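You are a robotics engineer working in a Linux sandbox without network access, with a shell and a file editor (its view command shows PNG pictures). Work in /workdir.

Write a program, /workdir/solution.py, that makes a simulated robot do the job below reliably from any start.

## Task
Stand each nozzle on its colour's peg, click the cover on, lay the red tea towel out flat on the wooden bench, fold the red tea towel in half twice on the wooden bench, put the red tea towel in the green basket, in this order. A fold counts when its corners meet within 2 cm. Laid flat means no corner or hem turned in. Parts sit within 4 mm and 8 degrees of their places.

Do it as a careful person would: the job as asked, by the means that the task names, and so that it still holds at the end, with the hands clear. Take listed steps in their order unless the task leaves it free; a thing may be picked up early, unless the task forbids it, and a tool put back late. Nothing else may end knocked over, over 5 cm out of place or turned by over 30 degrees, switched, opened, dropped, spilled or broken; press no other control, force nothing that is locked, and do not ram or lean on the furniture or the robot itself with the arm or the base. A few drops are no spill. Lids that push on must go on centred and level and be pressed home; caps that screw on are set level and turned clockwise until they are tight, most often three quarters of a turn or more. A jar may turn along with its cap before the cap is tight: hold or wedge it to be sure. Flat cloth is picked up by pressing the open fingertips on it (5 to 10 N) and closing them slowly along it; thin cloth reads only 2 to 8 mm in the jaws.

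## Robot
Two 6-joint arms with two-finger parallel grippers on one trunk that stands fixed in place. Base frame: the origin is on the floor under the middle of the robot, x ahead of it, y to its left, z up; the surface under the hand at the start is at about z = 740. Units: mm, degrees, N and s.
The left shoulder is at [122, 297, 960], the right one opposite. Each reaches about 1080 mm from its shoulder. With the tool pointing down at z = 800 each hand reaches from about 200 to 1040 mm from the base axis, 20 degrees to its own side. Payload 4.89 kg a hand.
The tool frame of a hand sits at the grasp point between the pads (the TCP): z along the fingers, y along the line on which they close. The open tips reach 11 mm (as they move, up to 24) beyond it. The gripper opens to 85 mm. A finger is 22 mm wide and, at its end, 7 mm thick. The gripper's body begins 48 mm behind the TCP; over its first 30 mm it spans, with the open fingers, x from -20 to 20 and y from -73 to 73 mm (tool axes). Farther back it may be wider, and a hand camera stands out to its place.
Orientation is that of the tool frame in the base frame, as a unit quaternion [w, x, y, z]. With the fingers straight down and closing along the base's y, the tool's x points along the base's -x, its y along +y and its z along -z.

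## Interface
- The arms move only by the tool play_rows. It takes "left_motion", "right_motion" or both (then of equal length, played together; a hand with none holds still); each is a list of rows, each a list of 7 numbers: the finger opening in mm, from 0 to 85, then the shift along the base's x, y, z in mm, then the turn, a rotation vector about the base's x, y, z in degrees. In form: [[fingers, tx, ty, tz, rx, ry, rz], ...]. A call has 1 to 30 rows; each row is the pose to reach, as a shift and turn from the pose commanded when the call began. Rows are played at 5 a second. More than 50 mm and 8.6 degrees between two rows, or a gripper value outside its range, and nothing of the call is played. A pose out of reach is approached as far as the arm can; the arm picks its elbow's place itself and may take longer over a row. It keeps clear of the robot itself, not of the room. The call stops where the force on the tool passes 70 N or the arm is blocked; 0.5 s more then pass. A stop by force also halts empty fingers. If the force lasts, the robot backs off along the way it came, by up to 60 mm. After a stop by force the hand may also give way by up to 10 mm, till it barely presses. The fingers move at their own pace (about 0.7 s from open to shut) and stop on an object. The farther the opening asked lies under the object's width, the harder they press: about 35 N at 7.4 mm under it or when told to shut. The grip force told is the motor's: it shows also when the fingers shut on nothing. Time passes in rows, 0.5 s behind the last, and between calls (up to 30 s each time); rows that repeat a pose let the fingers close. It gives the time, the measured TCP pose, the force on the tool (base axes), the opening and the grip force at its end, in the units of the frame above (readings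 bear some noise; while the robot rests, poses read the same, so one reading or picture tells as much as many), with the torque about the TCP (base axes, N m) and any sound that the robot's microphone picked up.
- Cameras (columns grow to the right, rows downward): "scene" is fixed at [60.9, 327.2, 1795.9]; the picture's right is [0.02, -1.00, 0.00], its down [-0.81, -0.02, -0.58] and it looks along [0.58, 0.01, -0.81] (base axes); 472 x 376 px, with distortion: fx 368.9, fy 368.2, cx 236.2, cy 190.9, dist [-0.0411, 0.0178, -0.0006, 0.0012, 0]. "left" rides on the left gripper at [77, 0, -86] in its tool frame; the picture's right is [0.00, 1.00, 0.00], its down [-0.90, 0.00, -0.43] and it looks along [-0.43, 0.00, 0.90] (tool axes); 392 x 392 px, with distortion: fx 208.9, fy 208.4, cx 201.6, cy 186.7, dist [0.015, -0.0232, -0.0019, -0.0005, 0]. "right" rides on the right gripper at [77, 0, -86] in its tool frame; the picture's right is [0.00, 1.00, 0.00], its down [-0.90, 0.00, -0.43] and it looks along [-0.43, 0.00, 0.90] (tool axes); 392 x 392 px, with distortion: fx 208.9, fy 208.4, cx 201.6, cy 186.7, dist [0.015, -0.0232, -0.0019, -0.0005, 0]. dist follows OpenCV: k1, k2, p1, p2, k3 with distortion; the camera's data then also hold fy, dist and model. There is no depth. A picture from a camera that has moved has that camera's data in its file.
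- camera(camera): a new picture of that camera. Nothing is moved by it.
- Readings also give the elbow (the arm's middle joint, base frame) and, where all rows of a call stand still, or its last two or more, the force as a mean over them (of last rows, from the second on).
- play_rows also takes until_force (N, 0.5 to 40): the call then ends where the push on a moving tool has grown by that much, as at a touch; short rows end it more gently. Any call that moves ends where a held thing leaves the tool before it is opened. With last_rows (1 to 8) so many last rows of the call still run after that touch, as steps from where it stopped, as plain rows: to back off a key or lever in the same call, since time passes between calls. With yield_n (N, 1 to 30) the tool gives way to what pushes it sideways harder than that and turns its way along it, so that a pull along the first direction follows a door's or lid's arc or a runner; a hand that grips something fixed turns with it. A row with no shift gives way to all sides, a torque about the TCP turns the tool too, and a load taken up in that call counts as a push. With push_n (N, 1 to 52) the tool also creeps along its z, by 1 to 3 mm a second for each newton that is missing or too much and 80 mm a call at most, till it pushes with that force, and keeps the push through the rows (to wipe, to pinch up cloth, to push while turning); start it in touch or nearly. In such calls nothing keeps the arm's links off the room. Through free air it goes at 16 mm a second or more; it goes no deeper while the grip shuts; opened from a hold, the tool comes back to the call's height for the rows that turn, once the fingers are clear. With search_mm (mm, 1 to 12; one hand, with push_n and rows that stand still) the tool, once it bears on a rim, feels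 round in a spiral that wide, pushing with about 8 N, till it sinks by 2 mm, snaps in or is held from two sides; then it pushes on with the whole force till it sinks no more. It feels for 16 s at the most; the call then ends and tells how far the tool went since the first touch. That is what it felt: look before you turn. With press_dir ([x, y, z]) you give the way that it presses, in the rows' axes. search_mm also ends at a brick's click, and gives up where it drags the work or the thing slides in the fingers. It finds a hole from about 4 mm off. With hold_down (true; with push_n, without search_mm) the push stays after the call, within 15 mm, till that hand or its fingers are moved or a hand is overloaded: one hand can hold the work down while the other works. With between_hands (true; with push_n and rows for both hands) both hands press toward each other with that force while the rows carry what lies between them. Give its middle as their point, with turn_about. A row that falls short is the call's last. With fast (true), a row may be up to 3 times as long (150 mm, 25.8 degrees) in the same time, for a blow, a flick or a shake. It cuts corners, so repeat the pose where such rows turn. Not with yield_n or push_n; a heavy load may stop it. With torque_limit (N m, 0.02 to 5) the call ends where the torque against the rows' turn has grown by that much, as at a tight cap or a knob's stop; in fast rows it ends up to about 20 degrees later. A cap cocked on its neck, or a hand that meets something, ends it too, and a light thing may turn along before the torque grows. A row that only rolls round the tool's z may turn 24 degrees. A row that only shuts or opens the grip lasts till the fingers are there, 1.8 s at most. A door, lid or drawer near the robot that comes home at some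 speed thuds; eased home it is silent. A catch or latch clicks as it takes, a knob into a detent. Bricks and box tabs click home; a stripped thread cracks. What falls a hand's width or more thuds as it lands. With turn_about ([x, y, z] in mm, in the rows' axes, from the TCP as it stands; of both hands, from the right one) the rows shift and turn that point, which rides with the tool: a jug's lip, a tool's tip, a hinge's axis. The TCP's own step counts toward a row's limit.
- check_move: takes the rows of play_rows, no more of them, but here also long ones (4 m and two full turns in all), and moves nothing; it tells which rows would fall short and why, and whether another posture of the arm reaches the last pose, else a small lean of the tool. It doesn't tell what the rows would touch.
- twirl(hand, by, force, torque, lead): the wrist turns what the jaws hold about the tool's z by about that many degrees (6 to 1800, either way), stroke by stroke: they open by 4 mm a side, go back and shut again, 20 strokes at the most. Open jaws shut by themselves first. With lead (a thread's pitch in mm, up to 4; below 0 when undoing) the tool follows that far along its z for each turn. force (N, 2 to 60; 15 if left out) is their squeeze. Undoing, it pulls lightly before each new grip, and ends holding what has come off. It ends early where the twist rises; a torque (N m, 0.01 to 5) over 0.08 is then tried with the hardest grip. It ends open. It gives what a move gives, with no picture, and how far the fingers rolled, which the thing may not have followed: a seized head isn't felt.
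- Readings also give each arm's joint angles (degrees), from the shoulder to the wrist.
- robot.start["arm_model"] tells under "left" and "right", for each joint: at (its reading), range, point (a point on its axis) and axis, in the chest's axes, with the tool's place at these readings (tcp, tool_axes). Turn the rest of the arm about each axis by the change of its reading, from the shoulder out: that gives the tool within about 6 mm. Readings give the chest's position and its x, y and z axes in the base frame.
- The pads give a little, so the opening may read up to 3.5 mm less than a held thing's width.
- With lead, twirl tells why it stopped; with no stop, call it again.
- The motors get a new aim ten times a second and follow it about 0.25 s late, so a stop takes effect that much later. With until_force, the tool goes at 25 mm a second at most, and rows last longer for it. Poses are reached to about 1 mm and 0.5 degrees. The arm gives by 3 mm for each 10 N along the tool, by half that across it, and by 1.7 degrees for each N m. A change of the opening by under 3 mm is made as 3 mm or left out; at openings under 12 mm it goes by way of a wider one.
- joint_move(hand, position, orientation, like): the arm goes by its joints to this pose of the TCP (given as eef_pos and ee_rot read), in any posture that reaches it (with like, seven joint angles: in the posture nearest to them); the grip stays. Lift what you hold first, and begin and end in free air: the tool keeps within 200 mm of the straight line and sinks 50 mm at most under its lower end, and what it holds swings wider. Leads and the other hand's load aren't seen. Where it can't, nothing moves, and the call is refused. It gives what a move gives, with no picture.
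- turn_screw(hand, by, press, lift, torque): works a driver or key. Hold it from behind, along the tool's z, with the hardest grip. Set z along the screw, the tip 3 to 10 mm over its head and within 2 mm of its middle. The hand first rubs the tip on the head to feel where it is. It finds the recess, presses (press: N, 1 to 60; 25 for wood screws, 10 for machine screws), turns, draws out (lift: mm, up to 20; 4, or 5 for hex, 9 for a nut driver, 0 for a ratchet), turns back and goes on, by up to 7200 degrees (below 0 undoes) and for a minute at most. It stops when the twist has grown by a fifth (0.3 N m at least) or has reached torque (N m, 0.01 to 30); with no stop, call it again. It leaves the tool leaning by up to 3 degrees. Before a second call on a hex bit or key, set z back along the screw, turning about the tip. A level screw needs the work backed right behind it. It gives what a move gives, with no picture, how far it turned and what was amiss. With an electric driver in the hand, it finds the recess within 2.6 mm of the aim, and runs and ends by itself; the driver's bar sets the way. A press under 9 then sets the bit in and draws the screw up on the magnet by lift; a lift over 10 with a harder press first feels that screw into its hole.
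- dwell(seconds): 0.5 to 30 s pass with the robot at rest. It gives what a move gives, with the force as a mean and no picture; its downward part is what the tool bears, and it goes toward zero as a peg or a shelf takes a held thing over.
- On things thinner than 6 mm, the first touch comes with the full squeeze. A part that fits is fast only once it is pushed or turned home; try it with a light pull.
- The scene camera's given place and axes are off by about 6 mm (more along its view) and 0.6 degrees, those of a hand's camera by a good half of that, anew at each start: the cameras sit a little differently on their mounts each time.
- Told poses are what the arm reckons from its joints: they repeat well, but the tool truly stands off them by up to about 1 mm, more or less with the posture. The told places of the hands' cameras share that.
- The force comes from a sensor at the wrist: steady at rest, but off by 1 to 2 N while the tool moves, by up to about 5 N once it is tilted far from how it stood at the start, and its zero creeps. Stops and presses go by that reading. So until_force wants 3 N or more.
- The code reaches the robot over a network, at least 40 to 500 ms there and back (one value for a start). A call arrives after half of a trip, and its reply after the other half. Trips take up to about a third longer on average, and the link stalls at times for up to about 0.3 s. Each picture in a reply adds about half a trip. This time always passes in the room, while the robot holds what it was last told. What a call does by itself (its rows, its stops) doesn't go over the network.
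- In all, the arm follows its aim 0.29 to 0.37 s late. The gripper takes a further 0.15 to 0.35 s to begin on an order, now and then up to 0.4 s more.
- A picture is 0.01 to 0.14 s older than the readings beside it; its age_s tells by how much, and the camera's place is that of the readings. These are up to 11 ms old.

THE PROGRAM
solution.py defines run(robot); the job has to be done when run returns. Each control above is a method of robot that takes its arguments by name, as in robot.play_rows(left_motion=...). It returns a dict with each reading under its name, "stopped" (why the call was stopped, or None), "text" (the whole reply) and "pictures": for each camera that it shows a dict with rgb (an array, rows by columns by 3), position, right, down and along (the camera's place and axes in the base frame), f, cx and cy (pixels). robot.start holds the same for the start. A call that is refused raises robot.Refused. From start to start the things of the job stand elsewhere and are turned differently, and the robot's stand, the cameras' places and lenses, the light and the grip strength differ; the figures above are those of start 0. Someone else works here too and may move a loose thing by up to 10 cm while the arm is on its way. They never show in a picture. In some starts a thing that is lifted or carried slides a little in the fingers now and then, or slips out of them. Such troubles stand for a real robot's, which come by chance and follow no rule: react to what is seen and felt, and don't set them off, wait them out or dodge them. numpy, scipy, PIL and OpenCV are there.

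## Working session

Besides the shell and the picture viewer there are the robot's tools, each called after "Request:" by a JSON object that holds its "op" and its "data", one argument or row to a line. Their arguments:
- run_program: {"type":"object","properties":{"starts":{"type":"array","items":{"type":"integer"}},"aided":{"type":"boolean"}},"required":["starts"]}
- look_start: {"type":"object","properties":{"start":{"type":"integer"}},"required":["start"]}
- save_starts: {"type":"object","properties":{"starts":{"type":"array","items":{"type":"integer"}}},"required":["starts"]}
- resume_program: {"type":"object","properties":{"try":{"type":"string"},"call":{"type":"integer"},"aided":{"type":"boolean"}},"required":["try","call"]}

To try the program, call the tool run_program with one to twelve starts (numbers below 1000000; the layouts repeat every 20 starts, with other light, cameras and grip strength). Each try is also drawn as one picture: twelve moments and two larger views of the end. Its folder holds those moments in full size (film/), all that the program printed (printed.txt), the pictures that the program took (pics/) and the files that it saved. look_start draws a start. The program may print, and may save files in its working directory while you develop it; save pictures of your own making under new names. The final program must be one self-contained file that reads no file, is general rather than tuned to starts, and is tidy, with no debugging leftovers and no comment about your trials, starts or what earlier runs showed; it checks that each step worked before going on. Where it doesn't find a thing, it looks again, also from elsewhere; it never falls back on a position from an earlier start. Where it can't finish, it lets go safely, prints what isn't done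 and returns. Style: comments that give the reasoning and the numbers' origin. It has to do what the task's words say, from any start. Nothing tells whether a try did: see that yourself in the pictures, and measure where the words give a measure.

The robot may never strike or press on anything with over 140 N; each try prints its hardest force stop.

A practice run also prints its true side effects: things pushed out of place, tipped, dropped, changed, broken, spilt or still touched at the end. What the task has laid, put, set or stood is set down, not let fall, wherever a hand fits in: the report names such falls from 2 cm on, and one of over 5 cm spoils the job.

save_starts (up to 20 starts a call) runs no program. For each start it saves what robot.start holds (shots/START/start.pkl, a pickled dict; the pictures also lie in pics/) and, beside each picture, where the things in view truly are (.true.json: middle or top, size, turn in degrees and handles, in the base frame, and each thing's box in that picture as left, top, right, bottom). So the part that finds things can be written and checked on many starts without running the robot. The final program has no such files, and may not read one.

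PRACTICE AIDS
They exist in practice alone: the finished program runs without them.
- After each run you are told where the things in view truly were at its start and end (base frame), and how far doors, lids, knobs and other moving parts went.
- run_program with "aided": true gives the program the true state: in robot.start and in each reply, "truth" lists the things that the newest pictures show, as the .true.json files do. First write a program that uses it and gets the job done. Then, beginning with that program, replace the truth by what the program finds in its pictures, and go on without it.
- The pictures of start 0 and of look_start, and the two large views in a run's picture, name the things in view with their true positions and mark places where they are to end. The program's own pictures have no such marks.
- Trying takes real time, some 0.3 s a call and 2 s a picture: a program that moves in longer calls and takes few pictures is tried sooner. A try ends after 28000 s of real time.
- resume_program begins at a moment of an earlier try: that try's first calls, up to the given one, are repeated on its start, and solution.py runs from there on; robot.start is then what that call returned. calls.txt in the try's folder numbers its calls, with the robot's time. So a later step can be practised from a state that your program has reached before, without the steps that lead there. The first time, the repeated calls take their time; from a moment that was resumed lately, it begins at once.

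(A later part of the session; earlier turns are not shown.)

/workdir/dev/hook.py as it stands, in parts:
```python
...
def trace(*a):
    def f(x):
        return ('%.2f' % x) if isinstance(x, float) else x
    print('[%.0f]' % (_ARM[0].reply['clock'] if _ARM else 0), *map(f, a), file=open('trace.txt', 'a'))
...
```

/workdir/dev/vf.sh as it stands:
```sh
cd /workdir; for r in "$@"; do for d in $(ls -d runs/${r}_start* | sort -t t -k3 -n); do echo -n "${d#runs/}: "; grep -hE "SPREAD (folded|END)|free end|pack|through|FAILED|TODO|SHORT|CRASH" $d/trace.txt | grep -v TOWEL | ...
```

Request:
{"op": "run_program", "data": {
  "starts": [21,22,26,27,28,30,31,34],
  "aided": true
}}

```text
start 21: the program ran to its end; ended at 553 s after 279 calls; force stops 0; side effects: none; picture: runs/090_start21/film.png
truly, at the start (base frame, mm): red piping nozzle middle [548.0, 127.0, 766.0], turned -135.0 degrees; orange piping nozzle middle [438.0, 151.0, 766.0], turned -135.0 degrees; yellow piping nozzle middle [615.0, 59.0, 766.0], turned -135.0 degrees; green piping nozzle middle [481.0, 194.0, 766.0], turned -135.0 degrees; blue piping nozzle middle [573.0, 17.0, 766.0], turned -135.0 degrees; purple piping nozzle middle [506.0, 84.0, 766.0], turned -135.0 degrees; case cover middle [575.0, 264.0, 784.0], turned -135.0 degrees; red tea towel middle [812.0, 389.0, 759.0], its own corners [[909.0, 390.0, 741.0], [893.0, 317.0, 741.0], [693.0, 431.0, 741.0], [820.0, 535.0, 741.0]], 26% lying open; wooden bench top [960.0, 256.0, 740.0], turned -135.0 degrees; towel basket top [1059.0, 611.0, 744.0], turned -147.0 degrees; nozzle tray middle [582.0, 161.0, 746.0], turned -135.0 degrees; nozzle leaflet middle [932.0, -121.0, 873.0], turned -129.0 degrees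; nozzle case middle [685.0, 153.0, 765.0], turned -135.0 degrees
truly, at the end (base frame, mm): red piping nozzle middle [659.0, 127.0, 782.0], turned -67.0 degrees; orange piping nozzle middle [697.0, 115.0, 782.0], turned -137.0 degrees; yellow piping nozzle middle [723.0, 142.0, 782.0], turned -93.0 degrees; green piping nozzle middle [714.0, 181.0, 782.0], turned 157.0 degrees; blue piping nozzle middle [676.0, 190.0, 782.0], turned -97.0 degrees; purple piping nozzle middle [649.0, 162.0, 782.0], turned -38.0 degrees; case cover middle [687.0, 153.0, 793.0], turned -100.0 degrees; red tea towel middle [1024.0, 600.0, 754.0], its own corners [[904.0, 638.0, 745.0], [912.0, 639.0, 747.0], [910.0, 643.0, 748.0], [911.0, 638.0, 755.0]], 23% lying open; wooden bench top [960.0, 256.0, 740.0], turned -135.0 degrees; towel basket top [1038.0, 590.0, 744.0], turned -147.0 degrees; green basket middle [1038.0, 590.0, 760.0], turned -147.0 degrees
Done.

start 22: the program ran to its end; ended at 540 s after 271 calls; force stops 0; side effects: none; picture: runs/090_start22/film.png
truly, at the start (base frame, mm): red piping nozzle middle [477.0, 339.0, 766.0], turned -135.0 degrees; orange piping nozzle middle [368.0, 363.0, 766.0], turned -135.0 degrees; yellow piping nozzle middle [544.0, 272.0, 766.0], turned -135.0 degrees; green piping nozzle middle [410.0, 406.0, 766.0], turned -135.0 degrees; blue piping nozzle middle [502.0, 229.0, 766.0], turned -135.0 degrees; purple piping nozzle middle [435.0, 296.0, 766.0], turned -135.0 degrees; case cover middle [504.0, 476.0, 784.0], turned -135.0 degrees; red tea towel middle [741.0, 601.0, 759.0], its own corners [[838.0, 602.0, 741.0], [822.0, 529.0, 741.0], [622.0, 643.0, 741.0], [749.0, 747.0, 741.0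]], 26% lying open; wooden bench top [890.0, 468.0, 740.0], turned -135.0 degrees; towel basket top [915.0, 792.0, 744.0], turned -145.0 degrees; nozzle tray middle [511.0, 373.0, 746.0], turned -135.0 degrees; nozzle case middle [614.0, 366.0, 765.0], turned -135.0 degrees; nozzle leaflet middle [868.0, 74.0, 873.0], turned -138.0 degrees
truly, at the end (base frame, mm): red piping nozzle middle [588.0, 335.0, 782.0], turned 108.0 degrees; orange piping nozzle middle [627.0, 326.0, 782.0], turned -137.0 degrees; yellow piping nozzle middle [653.0, 354.0, 782.0], turned -93.0 degrees; green piping nozzle middle [643.0, 390.0, 782.0], turned 151.0 degrees; blue piping nozzle middle [606.0, 401.0, 782.0], turned -112.0 degrees; purple piping nozzle middle [578.0, 374.0, 782.0], turned -84.0 degrees; case cover middle [615.0, 364.0, 793.0], turned -106.0 degrees; red tea towel middle [900.0, 799.0, 750.0], its own corners [[784.0, 854.0, 745.0], [790.0, 855.0, 747.0], [787.0, 853.0, 748.0], [788.0, 843.0, 761.0]], 25% lying open; wooden bench top [890.0, 468.0, 740.0], turned -135.0 degrees; towel basket top [920.0, 795.0, 744.0], turned -145.0 degrees; green basket middle [920.0, 795.0, 760.0], turned -145.0 degrees
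Done.

start 26: the program ran to its end; ended at 537 s after 276 calls; force stops 0; side effects: none; picture: runs/090_start26/film.png
truly, at the start (base frame, mm): red piping nozzle middle [477.0, 197.0, 766.0], turned -135.0 degrees; orange piping nozzle middle [368.0, 222.0, 766.0], turned -135.0 degrees; yellow piping nozzle middle [544.0, 130.0, 766.0], turned -135.0 degrees; green piping nozzle middle [410.0, 264.0, 766.0], turned -135.0 degrees; blue piping nozzle middle [502.0, 88.0, 766.0], turned -135.0 degrees; purple piping nozzle middle [435.0, 155.0, 766.0], turned -135.0 degrees; case cover middle [504.0, 334.0, 784.0], turned -135.0 degrees; red tea towel middle [741.0, 460.0, 759.0], its own corners [[838.0, 461.0, 741.0], [822.0, 387.0, 741.0], [622.0, 502.0, 741.0], [749.0, 606.0, 741.0]], 26% lying open; wooden bench top [890.0, 327.0, 740.0], turned -135.0 degrees; towel basket top [938.0, 671.0, 744.0], turned -139.0 degrees; nozzle tray middle [511.0, 231.0, 746.0], turned -135.0 degrees; nozzle case middle [614.0, 224.0, 765.0], turned -135.0 degrees; nozzle leaflet middle [866.0, -12.0, 873.0], turned -133.0 degrees
truly, at the end (base frame, mm): red piping nozzle middle [589.0, 192.0, 782.0], turned 108.0 degrees; orange piping nozzle middle [626.0, 182.0, 782.0], turned -142.0 degrees; yellow piping nozzle middle [653.0, 210.0, 782.0], turned -97.0 degrees; green piping nozzle middle [643.0, 247.0, 782.0], turned 159.0 degrees; blue piping nozzle middle [606.0, 257.0, 782.0], turned -97.0 degrees; purple piping nozzle middle [579.0, 230.0, 782.0], turned -28.0 degrees; case cover middle [616.0, 221.0, 793.0], turned -100.0 degrees; red tea towel middle [921.0, 677.0, 751.0], its own corners [[798.0, 693.0, 751.0], [802.0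, 690.0, 751.0], [800.0, 696.0, 752.0], [806.0, 689.0, 758.0]], 25% lying open; wooden bench top [890.0, 327.0, 740.0], turned -135.0 degrees; towel basket top [938.0, 671.0, 744.0], turned -139.0 degrees; green basket middle [938.0, 671.0, 760.0], turned -139.0 degrees
Done.

start 27: the program ran to its end; ended at 525 s after 294 calls; force stops 0; side effects: none; picture: runs/090_start27/film.png
truly, at the start (base frame, mm): red piping nozzle middle [477.0, 197.0, 766.0], turned -135.0 degrees; orange piping nozzle middle [368.0, 222.0, 766.0], turned -135.0 degrees; yellow piping nozzle middle [544.0, 130.0, 766.0], turned -135.0 degrees; green piping nozzle middle [410.0, 264.0, 766.0], turned -135.0 degrees; blue piping nozzle middle [502.0, 88.0, 766.0], turned -135.0 degrees; purple piping nozzle middle [435.0, 155.0, 766.0], turned -135.0 degrees; case cover middle [504.0, 334.0, 784.0], turned -135.0 degrees; red tea towel middle [741.0, 460.0, 759.0], its own corners [[838.0, 461.0, 741.0], [822.0, 387.0, 741.0], [622.0, 502.0, 741.0], [749.0, 606.0, 741.0]], 26% lying open; wooden bench top [890.0, 327.0, 740.0], turned -135.0 degrees; towel basket top [1022.0, 699.0, 744.0], turned -125.0 degrees; nozzle leaflet middle [813.0, -76.0, 873.0], turned -140.0 degrees; nozzle tray middle [511.0, 231.0, 746.0], turned -135.0 degrees; nozzle case middle [614.0, 224.0, 765.0], turned -135.0 degrees
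truly, at the end (base frame, mm): red piping nozzle middle [584.0, 197.0, 782.0], turned 106.0 degrees; orange piping nozzle middle [621.0, 186.0, 782.0], turned -144.0 degrees; yellow piping nozzle middle [648.0, 212.0, 782.0], turned -91.0 degrees; green piping nozzle middle [639.0, 251.0, 782.0], turned 157.0 degrees; blue piping nozzle middle [601.0, 260.0, 782.0], turned -98.0 degrees; purple piping nozzle middle [574.0, 233.0, 782.0], turned -39.0 degrees; case cover middle [612.0, 223.0, 793.0], turned -103.0 degrees; red tea towel middle [986.0, 646.0, 761.0], its own corners [[857.0, 624.0, 741.0], [863.0, 602.0, 741.0], [898.0, 697.0, 745.0], [899.0, 698.0, 752.0]], 27% lying open; wooden bench top [890.0, 327.0, 740.0], turned -135.0 degrees; towel basket top [1022.0, 699.0, 744.0], turned -125.0 degrees
Stopped: the towel lies on the basket's rim
Not done: fold it twice; put it in the basket

start 28: the program ran to its end; ended at 653 s after 342 calls; force stops 0; side effects: none; picture: runs/090_start28/film.png
truly, at the start (base frame, mm): red piping nozzle middle [477.0, 197.0, 766.0], turned -135.0 degrees; orange piping nozzle middle [368.0, 222.0, 766.0], turned -135.0 degrees; yellow piping nozzle middle [544.0, 130.0, 766.0], turned -135.0 degrees; green piping nozzle middle [410.0, 264.0, 766.0], turned -135.0 degrees; blue piping nozzle middle [502.0, 88.0, 766.0], turned -135.0 degrees; purple piping nozzle middle [435.0, 155.0, 766.0], turned -135.0 degrees; case cover middle [504.0, 334.0, 784.0], turned -135.0 degrees; red tea towel middle [741.0, 460.0, 759.0], its own corners [[838.0, 461.0, 741.0], [822.0, 387.0, 741.0], [622.0, 502.0, 741.0], [749.0, 606.0, 741.0]], 26% lying open; wooden bench top [890.0, 327.0,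 740.0], turned -135.0 degrees; towel basket top [940.0, 684.0, 744.0], turned -127.0 degrees; nozzle case middle [614.0, 224.0, 765.0], turned -135.0 degrees; nozzle tray middle [511.0, 231.0, 746.0], turned -135.0 degrees; nozzle leaflet middle [889.0, -61.0, 873.0], turned -137.0 degrees
truly, at the end (base frame, mm): red piping nozzle middle [588.0, 197.0, 782.0], turned 119.0 degrees; orange piping nozzle middle [626.0, 185.0, 782.0], turned -142.0 degrees; yellow piping nozzle middle [653.0, 213.0, 782.0], turned -93.0 degrees; green piping nozzle middle [644.0, 250.0, 782.0], turned 148.0 degrees; blue piping nozzle middle [606.0, 260.0, 782.0], turned -98.0 degrees; purple piping nozzle middle [579.0, 233.0, 782.0], turned -38.0 degrees; case cover middle [616.0, 223.0, 793.0], turned -103.0 degrees; red tea towel middle [920.0, 685.0, 753.0], its own corners [[796.0, 687.0, 748.0], [803.0, 682.0, 748.0], [798.0, 688.0, 750.0], [800.0, 679.0, 756.0]], 24% lying open; wooden bench top [890.0, 327.0, 740.0], turned -135.0 degrees; towel basket top [940.0, 684.0, 744.0], turned -127.0 degrees; green basket middle [940.0, 684.0, 760.0], turned -127.0 degrees
Done.

start 30: the program ran to its end; ended at 531 s after 278 calls; force stops 0; side effects: tips towel on the floor; picture: runs/090_start30/film.png
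truly, at the start (base frame, mm): red piping nozzle middle [477.0, 197.0, 766.0], turned -135.0 degrees; orange piping nozzle middle [368.0, 222.0, 766.0], turned -135.0 degrees; yellow piping nozzle middle [544.0, 130.0, 766.0], turned -135.0 degrees; green piping nozzle middle [410.0, 264.0, 766.0], turned -135.0 degrees; blue piping nozzle middle [502.0, 88.0, 766.0], turned -135.0 degrees; purple piping nozzle middle [435.0, 155.0, 766.0], turned -135.0 degrees; case cover middle [504.0, 334.0, 784.0], turned -135.0 degrees; red tea towel middle [741.0, 460.0, 759.0], its own corners [[838.0, 461.0, 741.0], [822.0, 387.0, 741.0], [622.0, 502.0, 741.0], [749.0, 606.0, 741.0]], 26% lying open; wooden bench top [890.0, 327.0, 740.0], turned -135.0 degrees; towel basket top [1013.0, 692.0, 744.0], turned -152.0 degrees; nozzle leaflet middle [800.0, -91.0, 873.0], turned -127.0 degrees; nozzle tray middle [511.0, 231.0, 746.0], turned -135.0 degrees; nozzle case middle [614.0, 224.0, 765.0], turned -135.0 degrees
truly, at the end (base frame, mm): red piping nozzle middle [588.0, 198.0, 782.0], turned 113.0 degrees; orange piping nozzle middle [625.0, 188.0, 782.0], turned 167.0 degrees; yellow piping nozzle middle [652.0, 215.0, 782.0], turned -97.0 degrees; green piping nozzle middle [643.0, 252.0, 782.0], turned 149.0 degrees; blue piping nozzle middle [607.0, 263.0, 782.0], turned -98.0 degrees; purple piping nozzle middle [578.0, 237.0, 782.0], turned -37.0 degrees; case cover middle [615.0, 225.0, 793.0], turned -104.0 degrees; red tea towel middle [515.0, 612.0, 9.0], its own corners [[494.0, 397.0, 1.0], [570.0, 537.0, 13.0], [648.0, 726.0, 1.0], [380.0, 804.0, 10.0]], 53% lying open; wooden bench top [890.0, 327.0, 740.0], turned -135.0 degrees; towel basket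 top [1013.0, 692.0, 744.0], turned -152.0 degrees
Stopped: the towel slipped out while it was being folded
Not done: fold it twice; put it in the basket

start 31: the program ran to its end; ended at 603 s after 299 calls; force stops 0; side effects: none; picture: runs/090_start31/film.png
truly, at the start (base frame, mm): red piping nozzle middle [583.0, 233.0, 766.0], turned -135.0 degrees; orange piping nozzle middle [474.0, 257.0, 766.0], turned -135.0 degrees; yellow piping nozzle middle [651.0, 165.0, 766.0], turned -135.0 degrees; green piping nozzle middle [516.0, 300.0, 766.0], turned -135.0 degrees; blue piping nozzle middle [608.0, 123.0, 766.0], turned -135.0 degrees; purple piping nozzle middle [541.0, 190.0, 766.0], turned -135.0 degrees; case cover middle [610.0, 370.0, 784.0], turned -135.0 degrees; red tea towel middle [846.0, 495.0, 759.0], its own corners [[944.0, 497.0, 741.0], [928.0, 422.0, 741.0], [731.0, 543.0, 741.0], [847.0, 643.0, 741.0]], 26% lying open; wooden bench top [996.0, 362.0, 740.0], turned -135.0 degrees; towel basket top [1039.0, 665.0, 744.0], turned -111.0 degrees; nozzle tray middle [617.0, 267.0, 746.0], turned -135.0 degrees; nozzle case middle [721.0, 260.0, 765.0], turned -135.0 degrees
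truly, at the end (base frame, mm): red piping nozzle middle [698.0, 232.0, 782.0], turned -175.0 degrees; orange piping nozzle middle [736.0, 222.0, 782.0], turned -150.0 degrees; yellow piping nozzle middle [764.0, 250.0, 782.0], turned -98.0 degrees; green piping nozzle middle [753.0, 286.0, 782.0], turned 150.0 degrees; blue piping nozzle middle [716.0, 296.0, 782.0], turned -95.0 degrees; purple piping nozzle middle [688.0, 270.0, 782.0], turned -30.0 degrees; case cover middle [725.0, 260.0, 793.0], turned -102.0 degrees; red tea towel middle [1021.0, 659.0, 748.0], its own corners [[897.0, 630.0, 745.0], [900.0, 622.0, 745.0], [898.0, 626.0, 746.0], [910.0, 621.0, 760.0]], 26% lying open; wooden bench top [996.0, 362.0, 740.0], turned -135.0 degrees; towel basket top [1043.0, 669.0, 744.0], turned -111.0 degrees; green basket middle [1043.0, 669.0, 760.0], turned -111.0 degrees
Done.

start 34: the program ran to its end; ended at 519 s after 286 calls; force stops 0; side effects: none; picture: runs/090_start34/film.png
truly, at the start (base frame, mm): red piping nozzle middle [477.0, 197.0, 766.0], turned -135.0 degrees; orange piping nozzle middle [368.0, 222.0, 766.0], turned -135.0 degrees; yellow piping nozzle middle [544.0, 130.0, 766.0], turned -135.0 degrees; green piping nozzle middle [410.0, 264.0, 766.0], turned -135.0 degrees; blue piping nozzle middle [502.0, 88.0, 766.0], turned -135.0 degrees; purple piping nozzle middle [435.0, 155.0, 766.0], turned -135.0 degrees; case cover middle [504.0, 334.0, 784.0], turned -135.0 degrees; red tea towel middle [741.0, 460.0, 759.0], its own corners [[838.0, 461.0, 741.0], [822.0, 387.0, 741.0], [622.0, 502.0, 741.0], [749.0, 606.0, 741.0]], 26% lying open; wooden bench top [890.0, 327.0, 740.0], turned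 -135.0 degrees; towel basket top [963.0, 647.0, 744.0], turned -159.0 degrees; nozzle leaflet middle [855.0, -52.0, 873.0], turned -141.0 degrees; nozzle tray middle [511.0, 231.0, 746.0], turned -135.0 degrees; nozzle case middle [614.0, 224.0, 765.0], turned -135.0 degrees
truly, at the end (base frame, mm): red piping nozzle middle [592.0, 196.0, 782.0], turned 108.0 degrees; orange piping nozzle middle [629.0, 186.0, 782.0], turned -141.0 degrees; yellow piping nozzle middle [656.0, 212.0, 782.0], turned -97.0 degrees; green piping nozzle middle [647.0, 250.0, 782.0], turned 149.0 degrees; blue piping nozzle middle [609.0, 261.0, 782.0], turned -98.0 degrees; purple piping nozzle middle [581.0, 233.0, 782.0], turned -37.0 degrees; case cover middle [618.0, 223.0, 793.0], turned -103.0 degrees; red tea towel middle [955.0, 665.0, 750.0], its own corners [[840.0, 719.0, 745.0], [844.0, 716.0, 747.0], [845.0, 723.0, 748.0], [849.0, 717.0, 756.0]], 26% lying open; wooden bench top [890.0, 327.0, 740.0], turned -135.0 degrees; towel basket top [968.0, 653.0, 744.0], turned -159.0 degrees; green basket middle [968.0, 653.0, 760.0], turned -159.0 degrees
Done.
```

```bash
cd /workdir; sh dev/vf.sh 090
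```

```text
090_start21: through cover [ 1.1 1.7 99. 5.2 1.1 0.6];w 140;pack 228 151;folded 8 12;END 8 12;[553] TODO [];
090_start22: through cover [ 1. 0.4 3.7 12.6 0.5 0.6];w 137;pack 224 152;folded 9 17;END 12 20;[540] TODO [];
090_start26: through cover [ 0.1 1.6 99. 7.3 0.3 0.1];w 139;pack 224 152;folded 8 13;END 9 11;[537] TODO [];
090_start27: through cover [ 0.9 0.8 99. 7. 1.7 1.2];w 160;pack 233 164;folded 37 37;END 103 103;FAILED the towel lies on the basket's rim;[525] TODO ['fold it twice','put it in the basket'];
090_start28: through cover [ 0.5 0.4 99. 6.6 0.3 0.3];w 137;pack 226 153;folded 9 13;END 9 12;[653] TODO [];
090_start30: through cover [ 0.1 1.1 99. 5.5 0.2 0.3];SHORT hang_and_draw_in stopped in row 29 (left hand): the held thing left the tool; the commanded pose is now the measured one [ 0.2 -0.1 -0.7] [-36.5,0.0,0.0,79.0,79.0,89.9,8.4] est position: [0.0,-0;FAILED the towel slipped out while it was being folded;[530] TODO ['fold it twice','put it in the basket'];
090_start31: through cover [0.3 0.4 9.9 7.2 0.7 0.5];through cover [0.5 0.3 8.7 5. 0.9 0.2];w 139;pack 220 150;folded 13 20;END 16 22;[602] TODO [];
090_start34: through cover [ 0.3 1.2 99. 6.7 0.5 0.2];w 137;pack 223 149;folded 9 13;END 9 14;[519] TODO [];
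```

```bash
cd /workdir; for s in 30 27; do echo == $s; sed -n '/ far /,$p' runs/090_start$s/trace.txt | grep -vE "slide|BASKET" | cut -c1-170 | head -24; done; echo; grep -E "cover|push|case|survey" runs/090_start31/trace.txt | tail -14 | cut -c1-120; grep -c . runs/090_start*/trace.txt
```

```text
== 30
[473] far [130. -16.] [135.  -15.2]
[491] hem 110.00 2.10 [-0.3 -0.9  1.8]
[491] REL far [[53, 418, 6], [-229, 432, 0], [-271, 2, 6], [24, -15, 3]]
[499] TOWEL 26 turn_corn [[158, 284], [-94, 425], [-177, -1], [-163, 9]] [5, 1, 7, 44] 0.64 45 seen 0.176 222 144 [[-175, 1], [-92, -13], [-23, 190], [-142, 214]]
[499] hover [-173.   -2.] [-18.8  -1.2]
[500] TOWEL 27 turn_corn [[147, 272], [-93, 424], [-179, -1], [-181, 7]] [5, 1, 7, 42] 0.61 43 seen 0.131 219 126 [[-175, 1], [-114, -8], [-76, 186], [-142, 213]]
[500] hover [-173.   -2.] [0. 0.]
[502] turned 8 [17.  13.9] [-173.   -2.] True 2.10
[502] SPREAD held 433 433 [[147, 272, 5], [-93, 424, 1], [-179, -1, 7], [-182, 4, 20]] 0.61 30
[512] TOWEL 29 doubled_h [[147, 272], [-94, 423], [-179, -3], [-174, -1]] [5, 1, 5, 19] 0.61 30 seen 0.618 437 272 [[-177, -4], [-39, -34], [148, 280], [-93, 420]]
[512] cone [-103.5  419.4] [10.3 56.4] [-128.6  -14.2] 3.32
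[523] hem -126.76 1.60 [ 0.  -0.8 -0.6]
[523] REL held [[273, 276, -3], [33, 427, -7], [-52, 3, -3], [-50, 8, 11]]
[523] hem skew 7.36 7.36 10.77
[529] SHORT hang_and_draw_in stopped in row 29 (left hand): the held thing left the tool; the commanded pose is now the measured one [ 0.2 -0.1 -0.7] [-36.5, 0.0, 0.0, 79
[529] REL hang [[-153, 126, -1001], [5, 6, -833], [169, -17, -1046], [55, -250, -1014]]
[529] REL drawn [[-169, 119, -1193], [-10, 58, -1100], [172, -6, -1192], [37, -250, -1184]]
[529] FAILED the towel slipped out while it was being folded
[530] TODO ['fold it twice', 'put it in the basket']
== 27
[374] far [150. -16.] [153.7 -14.4]
[387] hem 130.00 1.60 [0.2 2.9 1.7]
[387] REL far [[45, 419, 1], [-241, 426, 1], [-271, -2, 4], [21, -12, 4]]
[394] TOWEL 15 turn_corn [[165, 286], [-90, 419], [-151, -6], [-150, 4]] [1, 1, 0, 44] 0.62 46 seen 0.196 235 178 [[-148, -10], [-70, -19], [41, 150], [-117, 219]]
[394] hover [-146.  -13.] [-5.8 -9.7]
[396] TOWEL 16 turn_corn [[158, 279], [-90, 419], [-153, -7], [-156, -4]] [1, 1, 0, 42] 0.61 44 seen 0.169 242 130 [[-149, -11], [-72, -21], [7, 202], [-115, 219]]
[396] hover [-147.  -14.] [-1. -1.]
[398] turned 8 [17.  13.4] [-147.  -14.] True 1.60
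[398] SPREAD held 433 433 [[158, 279, 1], [-90, 419, 1], [-153, -7, 0], [-157, -9, 19]] 0.61 30
[407] TOWEL 18 doubled_h [[158, 279], [-90, 419], [-153, -7], [-144, -16]] [1, 1, 1, 24] 0.61 30 seen 0.635 448 274 [[-157, -11], [-13, -34], [161, 287], [-89, 422]]
[407] cone [-95.6 420.8] [ 8.4 56.7] [-106.6  -13.3] 2.68
[416] TOWEL 19 doubled_h [[157, 278], [-91, 415], [-155, -10], [-132, -27]] [1, 1, -9, 24] 0.61 30 seen 0.624 453 272 [[-139, -31], [-16, -24], [158, 287], [-90, 417]]
[416] cone [-95.9 416.2] [ 8.5 56.7] [-107.6  -17.8] 2.49
[427] hem -105.88 2.90 [0.6 2.5 1.9]
[427] REL held [[263, 281, -7], [14, 417, -7], [-44, -4, -5], [-43, -6, 13]]
[427] hem skew 5.48 5.48 14.74
[434] REL hang [[-68, 5, -421], [-22, 34, -425], [-45, -6, -6], [-36, 23, 4]]
[445] REL drawn [[-85, -403, -11], [-52, -419, -11], [-44, 8, -3], [-41, 20, 4]]
[449] TOWEL 20 fold_once [[-136, 20], [-103, 5], [-120, 230], [-111, 247]] [1, 1, 169, 182] 0.30 190 seen 0.318 282 166 [[-135, 17], [28, -11], [30, 240], [-109, 259]]
[449] free end [-137.3    0. ] [ 7.4 56.8] 160.68 7.22
[453] goal [-77.5   7.3]
[453] REL down [[-59, 11, -16], [-26, -5, -15], [-43, -2, -14], [-46, -6, -5]]
[462] TOWEL 21 fold_twic [[-137, 19], [-104, 3], [-121, 7], [-123, -1]] [1, 1, 2, 8] 0.26 26 seen 0.275 233 164 [[-125, -4], [24, -6], [38, 202], [-113, 219]]
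[462] pack 233.22 164.24

[145] case [723.1 259.4] 0.80 [10.6  1.5  4.1  4.6  4.1 10.3] 29.60
[157] case [723.7 259.3] 1.03 [12.6  3.8  5.1  5.   3.3  2.6]
[160] survey [] [609.7 369.3] 1.43
[163] survey ['red'] [611.7 368.3] 1.36
[176] case [723.6 259.3] 0.89 [11.5  5.   5.3  3.5  2.2  1.8] 30.80
[187] case [724.1 259.6] 1.09 [2.1 3.9 4.6 4.8 3.  2.6]
[189] cover [610.7 369.3] 1.53
[207] through cover [0.3 0.4 9.9 7.2 0.7 0.5]
[214] cover touch [-0.2  0.1  5.9] 25.70
[226] cover [613.7 369.3] 1.44
[242] through cover [0.5 0.3 8.7 5.  0.9 0.2]
[248] cover touch [-0.1 -0.2  0.3] 25.70
[250] push 20 [ 0.3 -0.4 -0.6] [-4.1 -0.1 19. ] None
[252] push 36 [ 0.9 -0.2 -6.8] [-5.1  1.1 30.7] snap
runs/090_start21/trace.txt:118
runs/090_start22/trace.txt:124
runs/090_start26/trace.txt:115
runs/090_start27/trace.txt:122
runs/090_start28/trace.txt:151
runs/090_start30/trace.txt:135
runs/090_start31/trace.txt:131
runs/090_start34/trace.txt:126
```

View /workdir/runs/090_start30/film.png

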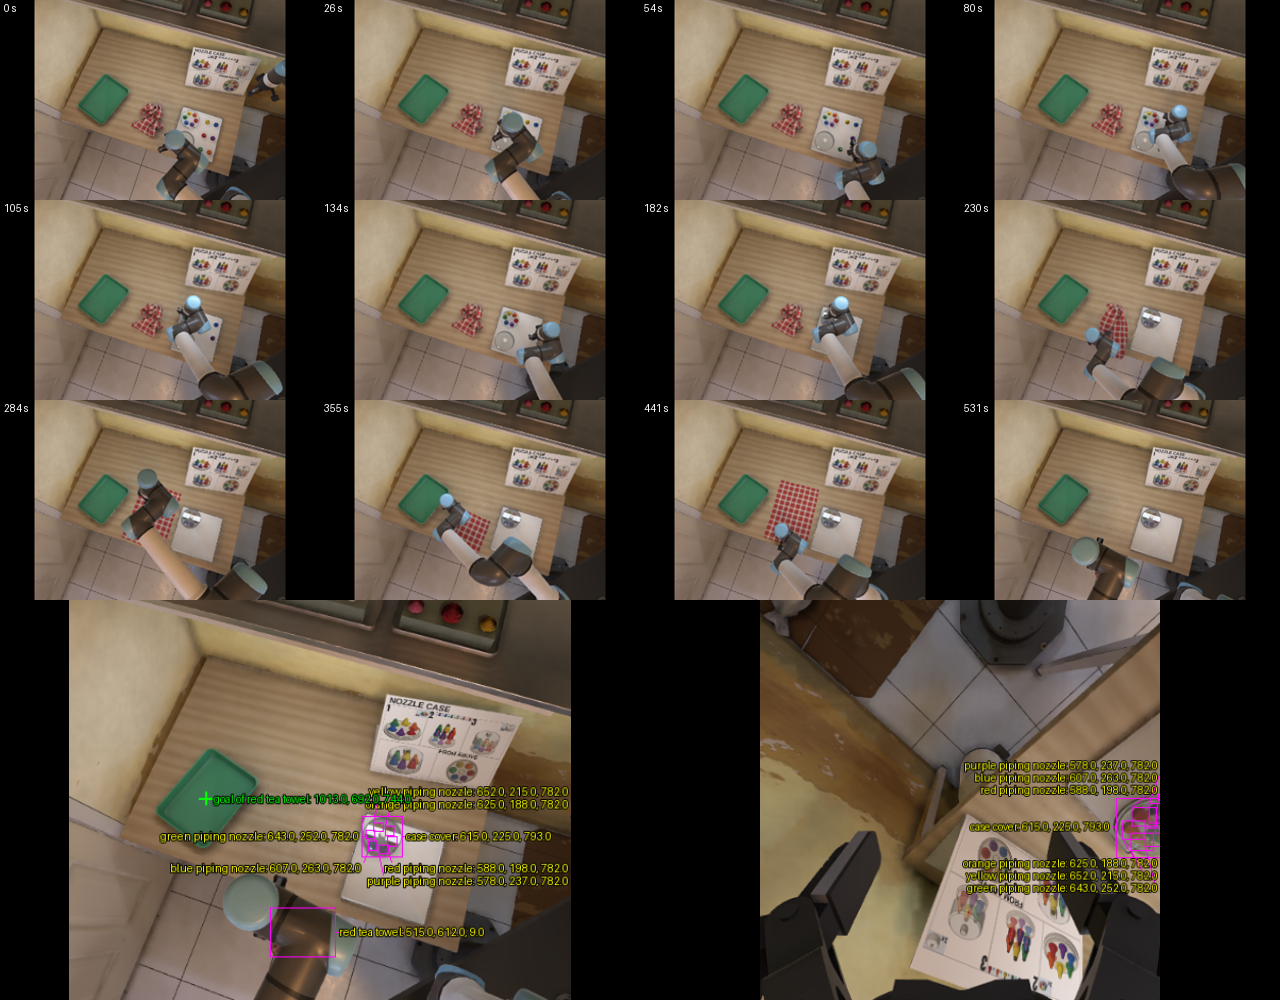

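```bash
cd /workdir; head -12 runs/090_start31/trace.txt | cut -c1-140; for s in 21 22 26 27 28 30 31 34; do echo "$s: cover done $(grep -m1 snap runs/090_start$s/trace.txt | cut -c1-6) flat $(grep 'flat?' runs/090_start$s/trace.txt | tail -1 | cut -c1-32) n=$(grep -c 'flat?' runs/090_start$s/trace.txt) pulls $(grep -c ' pull ' runs/090_start$s/trace.txt) fronts $(grep -c ' front ' runs/090_start$s/trace.txt) $(grep -E ' hem -|cone' runs/090_start$s/trace.txt | head -3 | cut -c7-60 | tr '\n' ';')"; done; grep -hE "REL held" runs/090*/trace.txt | grep -E "\[\[2" | cut -c1-100
```

```text
[19] calibration [ 2.3  0.1 -3.4  0.1 -0.4 -0.1] 4 0.13 [721.1 259.2] [38.6 38.6 38.7 38.6 38.6 38.7]
[25] survey [] [610.1 368.9] 1.40
[28] survey ['red', 'orange', 'yellow', 'green', 'blue', 'purple'] [611.1 369.9] 1.35
[32] red nozzle [583.5 231. ] 2.08
[36] touch [0.7 0.7 0. ]
[47] orange nozzle [471.9 256.8] 2.87
[52] touch [-0.  -0.6 -0.1]
[58] case [721.2 259.2] 0.47 [11.9 10.8 10.5 11.3 11.2 10.5] 29.60
[64] set [0.3 0.4 0.3] 29.60
[69] yellow nozzle [649.8 165.1] 1.50
[73] touch [ 0.2 -0.3  0. ]
[79] case [722.2 259.3] 0.72 [10.4  1.8 10.2 10.4  9.9  9.6] 30.40
21: cover done [208]  flat [316] flat? 101.06 7.75 4.31 n=4 pulls 2 fronts 6 cone [-99.6 420.7] [10.  56.4] [-118.4  -13.7] 7.22;hem -116.70 2.40 [-2.7 -0.8 -0.8];hem -33.15 4.10 [ 1.1 -2.  11. ];
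22: cover done [193]  flat [315] flat? 100.22 5.22 5.98 n=4 pulls 2 fronts 6 cone [-115.4  421.8] [ 7.7 56.8] [-125.4  -11.7] -1.88;cone [-118.4  414.2] [ 7.2 56.8] [-124.2  -19.5] -1.41;hem -122.78 2.30 [0.7 1.8 4.4];
26: cover done [205]  flat [312] flat? 99.39 7.96 4.42 n=4 pulls 2 fronts 5 cone [-103.9  421.4] [ 9.5 56.5] [-121.9  -12.7] 4.59;cone [-105.6  416.7] [ 9.4 56.5] [-121.9  -17.5] 5.01;hem -119.90 2.30 [1.5 0.4 1.6];
27: cover done [206]  flat [282] flat? 98.91 8.85 4.50 n=2 pulls 2 fronts 7 cone [-95.6 420.8] [ 8.4 56.7] [-106.6  -13.3] 2.68;cone [-95.9 416.2] [ 8.5 56.7] [-107.6  -17.8] 2.49;hem -105.88 2.90 [0.6 2.5 1.9];
28: cover done [194]  flat [410] flat? 100.31 2.72 1.55 n=5 pulls 2 fronts 14 cone [-105.6  428.9] [ 7.3 56.8] [-108.5   -5.2] 2.15;cone [-106.9  417.4] [ 7.4 56.8] [-110.2  -16.8] 2.81;hem -108.90 2.50 [-0.1  0.8  1.1];
30: cover done [184]  flat [416] flat? 98.94 9.62 4.97 n=13 pulls 4 fronts 6 cone [-103.5  419.4] [10.3 56.4] [-128.6  -14.2] 3.32;hem -126.76 1.60 [ 0.  -0.8 -0.6];
31: cover done [252]  flat [386] flat? 99.81 4.15 4.87 n=4 pulls 2 fronts 5 cone [-113.1  406.9] [11.3 56.2] [-150.5  -25.2] -1.37;cone [-111.7  414.6] [11.3 56.2] [-150.3  -17.2] -2.75;hem -147.76 2.40 [ 1.8 -0.3 -5.8];
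34: cover done [189]  flat [317] flat? 99.55 5.41 4.00 n=6 pulls 2 fronts 5 cone [-110.9  416.8] [ 8.3 56.7] [-120.6  -17.4] 3.51;hem -118.93 2.30 [ 1.4 -4.2  0.4];hem -16.86 4.30 [ 3.1 -2.7  8.2];
[432] REL held [[274, 276, -6], [29, 425, -6], [-49, 0, -7], [-47, 5, 16]]
[432] REL held [[258, 283, -8], [16, 421, -8], [-52, -6, -2], [-49, -2, 16]]
[424] REL held [[271, 285, -4], [21, 421, -7], [-49, -5, -2], [-48, 5, 10]]
[427] REL held [[263, 281, -7], [14, 417, -7], [-44, -4, -5], [-43, -6, 13]]
[548] REL held [[262, 293, -7], [9, 420, -7], [-51, -5, 1], [-46, 1, 20]]
[523] REL held [[273, 276, -3], [33, 427, -7], [-52, 3, -3], [-50, 8, 11]]
[495] REL held [[277, 262, -5], [40, 421, -6], [-46, -4, -7], [-49, 7, 4]]
[410] REL held [[268, 282, -7], [18, 422, -7], [-49, -6, -3], [-52, 2, 9]]
```

```bash
cd /workdir; cat > dev/tab3.py <<'E'
import sys,glob,re,ast,numpy as np
np.set_printoptions(precision=0,suppress=True,sign=' ')
def corners(l): return np.array(ast.literal_eval(re.search(r'\[\[.*?\]\]',l).group(0)),float)
f=lambda v:'('+','.join('%3.0f'%x for x in v)+')'
for r in sys.argv[1:]:
  for d in sorted(glob.glob(f'runs/{r}_start*'),key=lambda d:int(d.split('start')[-1])):
    L=open(d+'/trace.txt').read().split('\n'); out=[]; seen=False
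    for i,l in enumerate(L):
        if 'REL far' in l: c=corners(l); out.append('far'+f(c[3,:2])); seen=True
        elif ' turned ' in l:
            m=re.findall(r'\[([^\]]*)\]',l); mir=np.array(m[1].split(),float); est=np.array(m[2].split(),float); out.append('mir'+f(mir))
        elif 'SPREAD held' in l: c=corners(l); out.append('c2'+f(c[2])+' err'+f(est-c[2,:2])+' d'+f(c[3]-c[2]))
        elif 'TOWEL' in l and 'doubled_h' in l: c=corners(l); z=ast.literal_eval(re.search(r'\]\] (\[.*?\])',l).group(1)); out.append('>'+f([*(c[3]-c[2]),z[3]-z[2]]))
        elif 'REL held' in l and seen: c=corners(l); out.append('grip'+f([c[2,1]])+f(c[3]-c[2])+L[i-1].split()[3]); 
        elif 'REL drawn' in l: c=corners(l); out.append('e'+f((c[1]-c[0])[:2])); seen=False
        elif 'SPREAD folded' in l or 'SPREAD END' in l: out.append('/'.join(l.split()[3:5]))
    print(d[5:].replace('_start','/').ljust(6),*out)
E
python3 dev/tab3.py 074 075 076 087 090
```

```text
074/2  far( 25,-14) mir( 17, 10) c2(-165, -7,  4) err(  4, -1) d(  3,  6, 28) >( 15, -8, 25) grip( -3)( 14, -1, 31)2.40 e(  8,  3) 11/15
075/11 far( 24,-17) mir( 17, 12) c2(-168, -8,  2) err(  5, -1) d( -5,  0, 18) >(  5, -2, 22) >(  5, -1, 17) grip( -5)(  3,  0, 15)2.40 e(  5, -2) 6/14
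076/0  far( 23,-12) mir( 17, 10) c2(-175, -1,  4) err(  5, -1) d( -3,  1, 16) >(  1,  0, 14) grip(  2)( -2,  2, 11)2.40 e(  7,  3) 7/14
076/1  far( 24,-15) mir( 17, 11) c2(-168, -8,  0) err(  3,  1) d( -5,  2, 19) >(  5, -3, 23) grip( -5)(  0,  3, 18)2.40 e(  6,  0) 9/15
076/3  far( 23,-13) mir( 17, 10) c2(-167, -8,  1) err(  4,  1) d( -6,  3, 18) >(  1,  2, 19) grip( -7)( -3,  5, 12)2.40 e(  7,  2) 5/12
076/5  far( 24,-14) mir( 17, 10) c2(-164, -5,  5) err(  5, -3) d( -1, -7, 15) >(  2, -8, 18) grip(  1)( -4, -5, 12)2.40 e( 13, -3) 13/16
076/9  far( 24,-11) mir( 17,  4) c2(-174, -4,  3) err(  5, -4) d( -3, -5, 15) >(  7,-15, 17) grip(  2)(  3, -8, 16)2.40 e( 22,-13) 26/26
076/13 far( 24,-11) mir( 17,  9) c2(-149, -1,  7) err(  7, -4) d( -2, -1, 12) >(  5, -7, 17) >( 12, -7, 26) grip(  1)(  4, -3, 14)2.30 e(  8,  2) 7/13
076/16 far( 23,-13) mir( 17, 10) c2(-187, -9, -3) err(  6, -6) d( -2, -2, 23) >( 15, -9, 28) >( 14, -7, 26) grip( -4)(  2,  5, 22)2.40 e(  4,  0) 5/12
076/19 far( 23,-12) mir( 17,  7) c2(-173, -8,  0) err(  4, -1) d( -2, -4, 19) >(  6, -9, 21) grip( -6)( -1,  0, 20)2.40 e( 14, -8) 14/15
087/4  far( 24,-19) mir( 17, 17) c2(-161, -9, -2) err(  3, -1) d( -7,  3, 24) >(  0,  1, 18) grip( -5)( -2,  3, 12)2.30 e(  3,  2) 4/12 16/19
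090/21 far( 24,-12) mir( 17, 13) c2(-165, -5,  0) err(  5,  1) d( -3,  5, 18) >(  6,  6, 28) grip(  0)(  2,  5, 23)2.40 e(  9,  3) 8/12 8/12
090/22 far( 23,-17) mir( 17, 17) c2(-172, -3,  3) err(  4,  0) d(  1,  8, 30) >(  6,  1, 21) >( 10, -1, 27) grip( -6)(  3,  4, 18)2.30 e(  5,  0) 9/17 12/20
090/26 far( 24, -8) mir( 17, 11) c2(-166, -4,  1) err(  2,  0) d( -6,  7, 17) >(  5,  7, 20) >(  5, 10, 23) grip( -5)(  1, 10, 12)2.30 e(  1,  6) 8/13 9/11
090/27 far( 21,-12) mir( 17, 13) c2(-153, -7,  0) err(  6, -7) d( -4, -2, 19) >(  9, -9, 23) >( 23,-17, 33) grip( -4)(  1, -2, 18)2.90 e( 33,-16) 37/37 103/103
090/28 far( 25, -7) mir( 17,  7) c2(-156,  2,  5) err(  2,  1) d( -2,  9, 23) >(  9,  2, 24) >( 15,  1, 31) grip( -5)(  5,  6, 19)2.50 e(  2,  6) 9/13 9/12
090/30 far( 24,-15) mir( 17, 14) c2(-179, -1,  7) err(  6, -1) d( -3,  5, 13) >(  5,  2, 14) grip(  3)(  2,  5, 14)1.60 e(159,-61)
090/31 far( 23,-12) mir( 17, 15) c2(-194, -6,  0) err(  2, -3) d( -5,  5, 18) >(  0,  3, 23) >(  1, 10, 16) grip( -4)( -3, 11, 11)2.40 e( -9,  6) 13/20 16/22
090/34 far( 23,-13) mir( 17, 16) c2(-167, -8, -1) err(  3,  1) d( -6,  9, 21) >(  1,  5, 21) grip( -6)( -3,  8, 12)2.30 e(  5,  4) 9/13 9/14
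```

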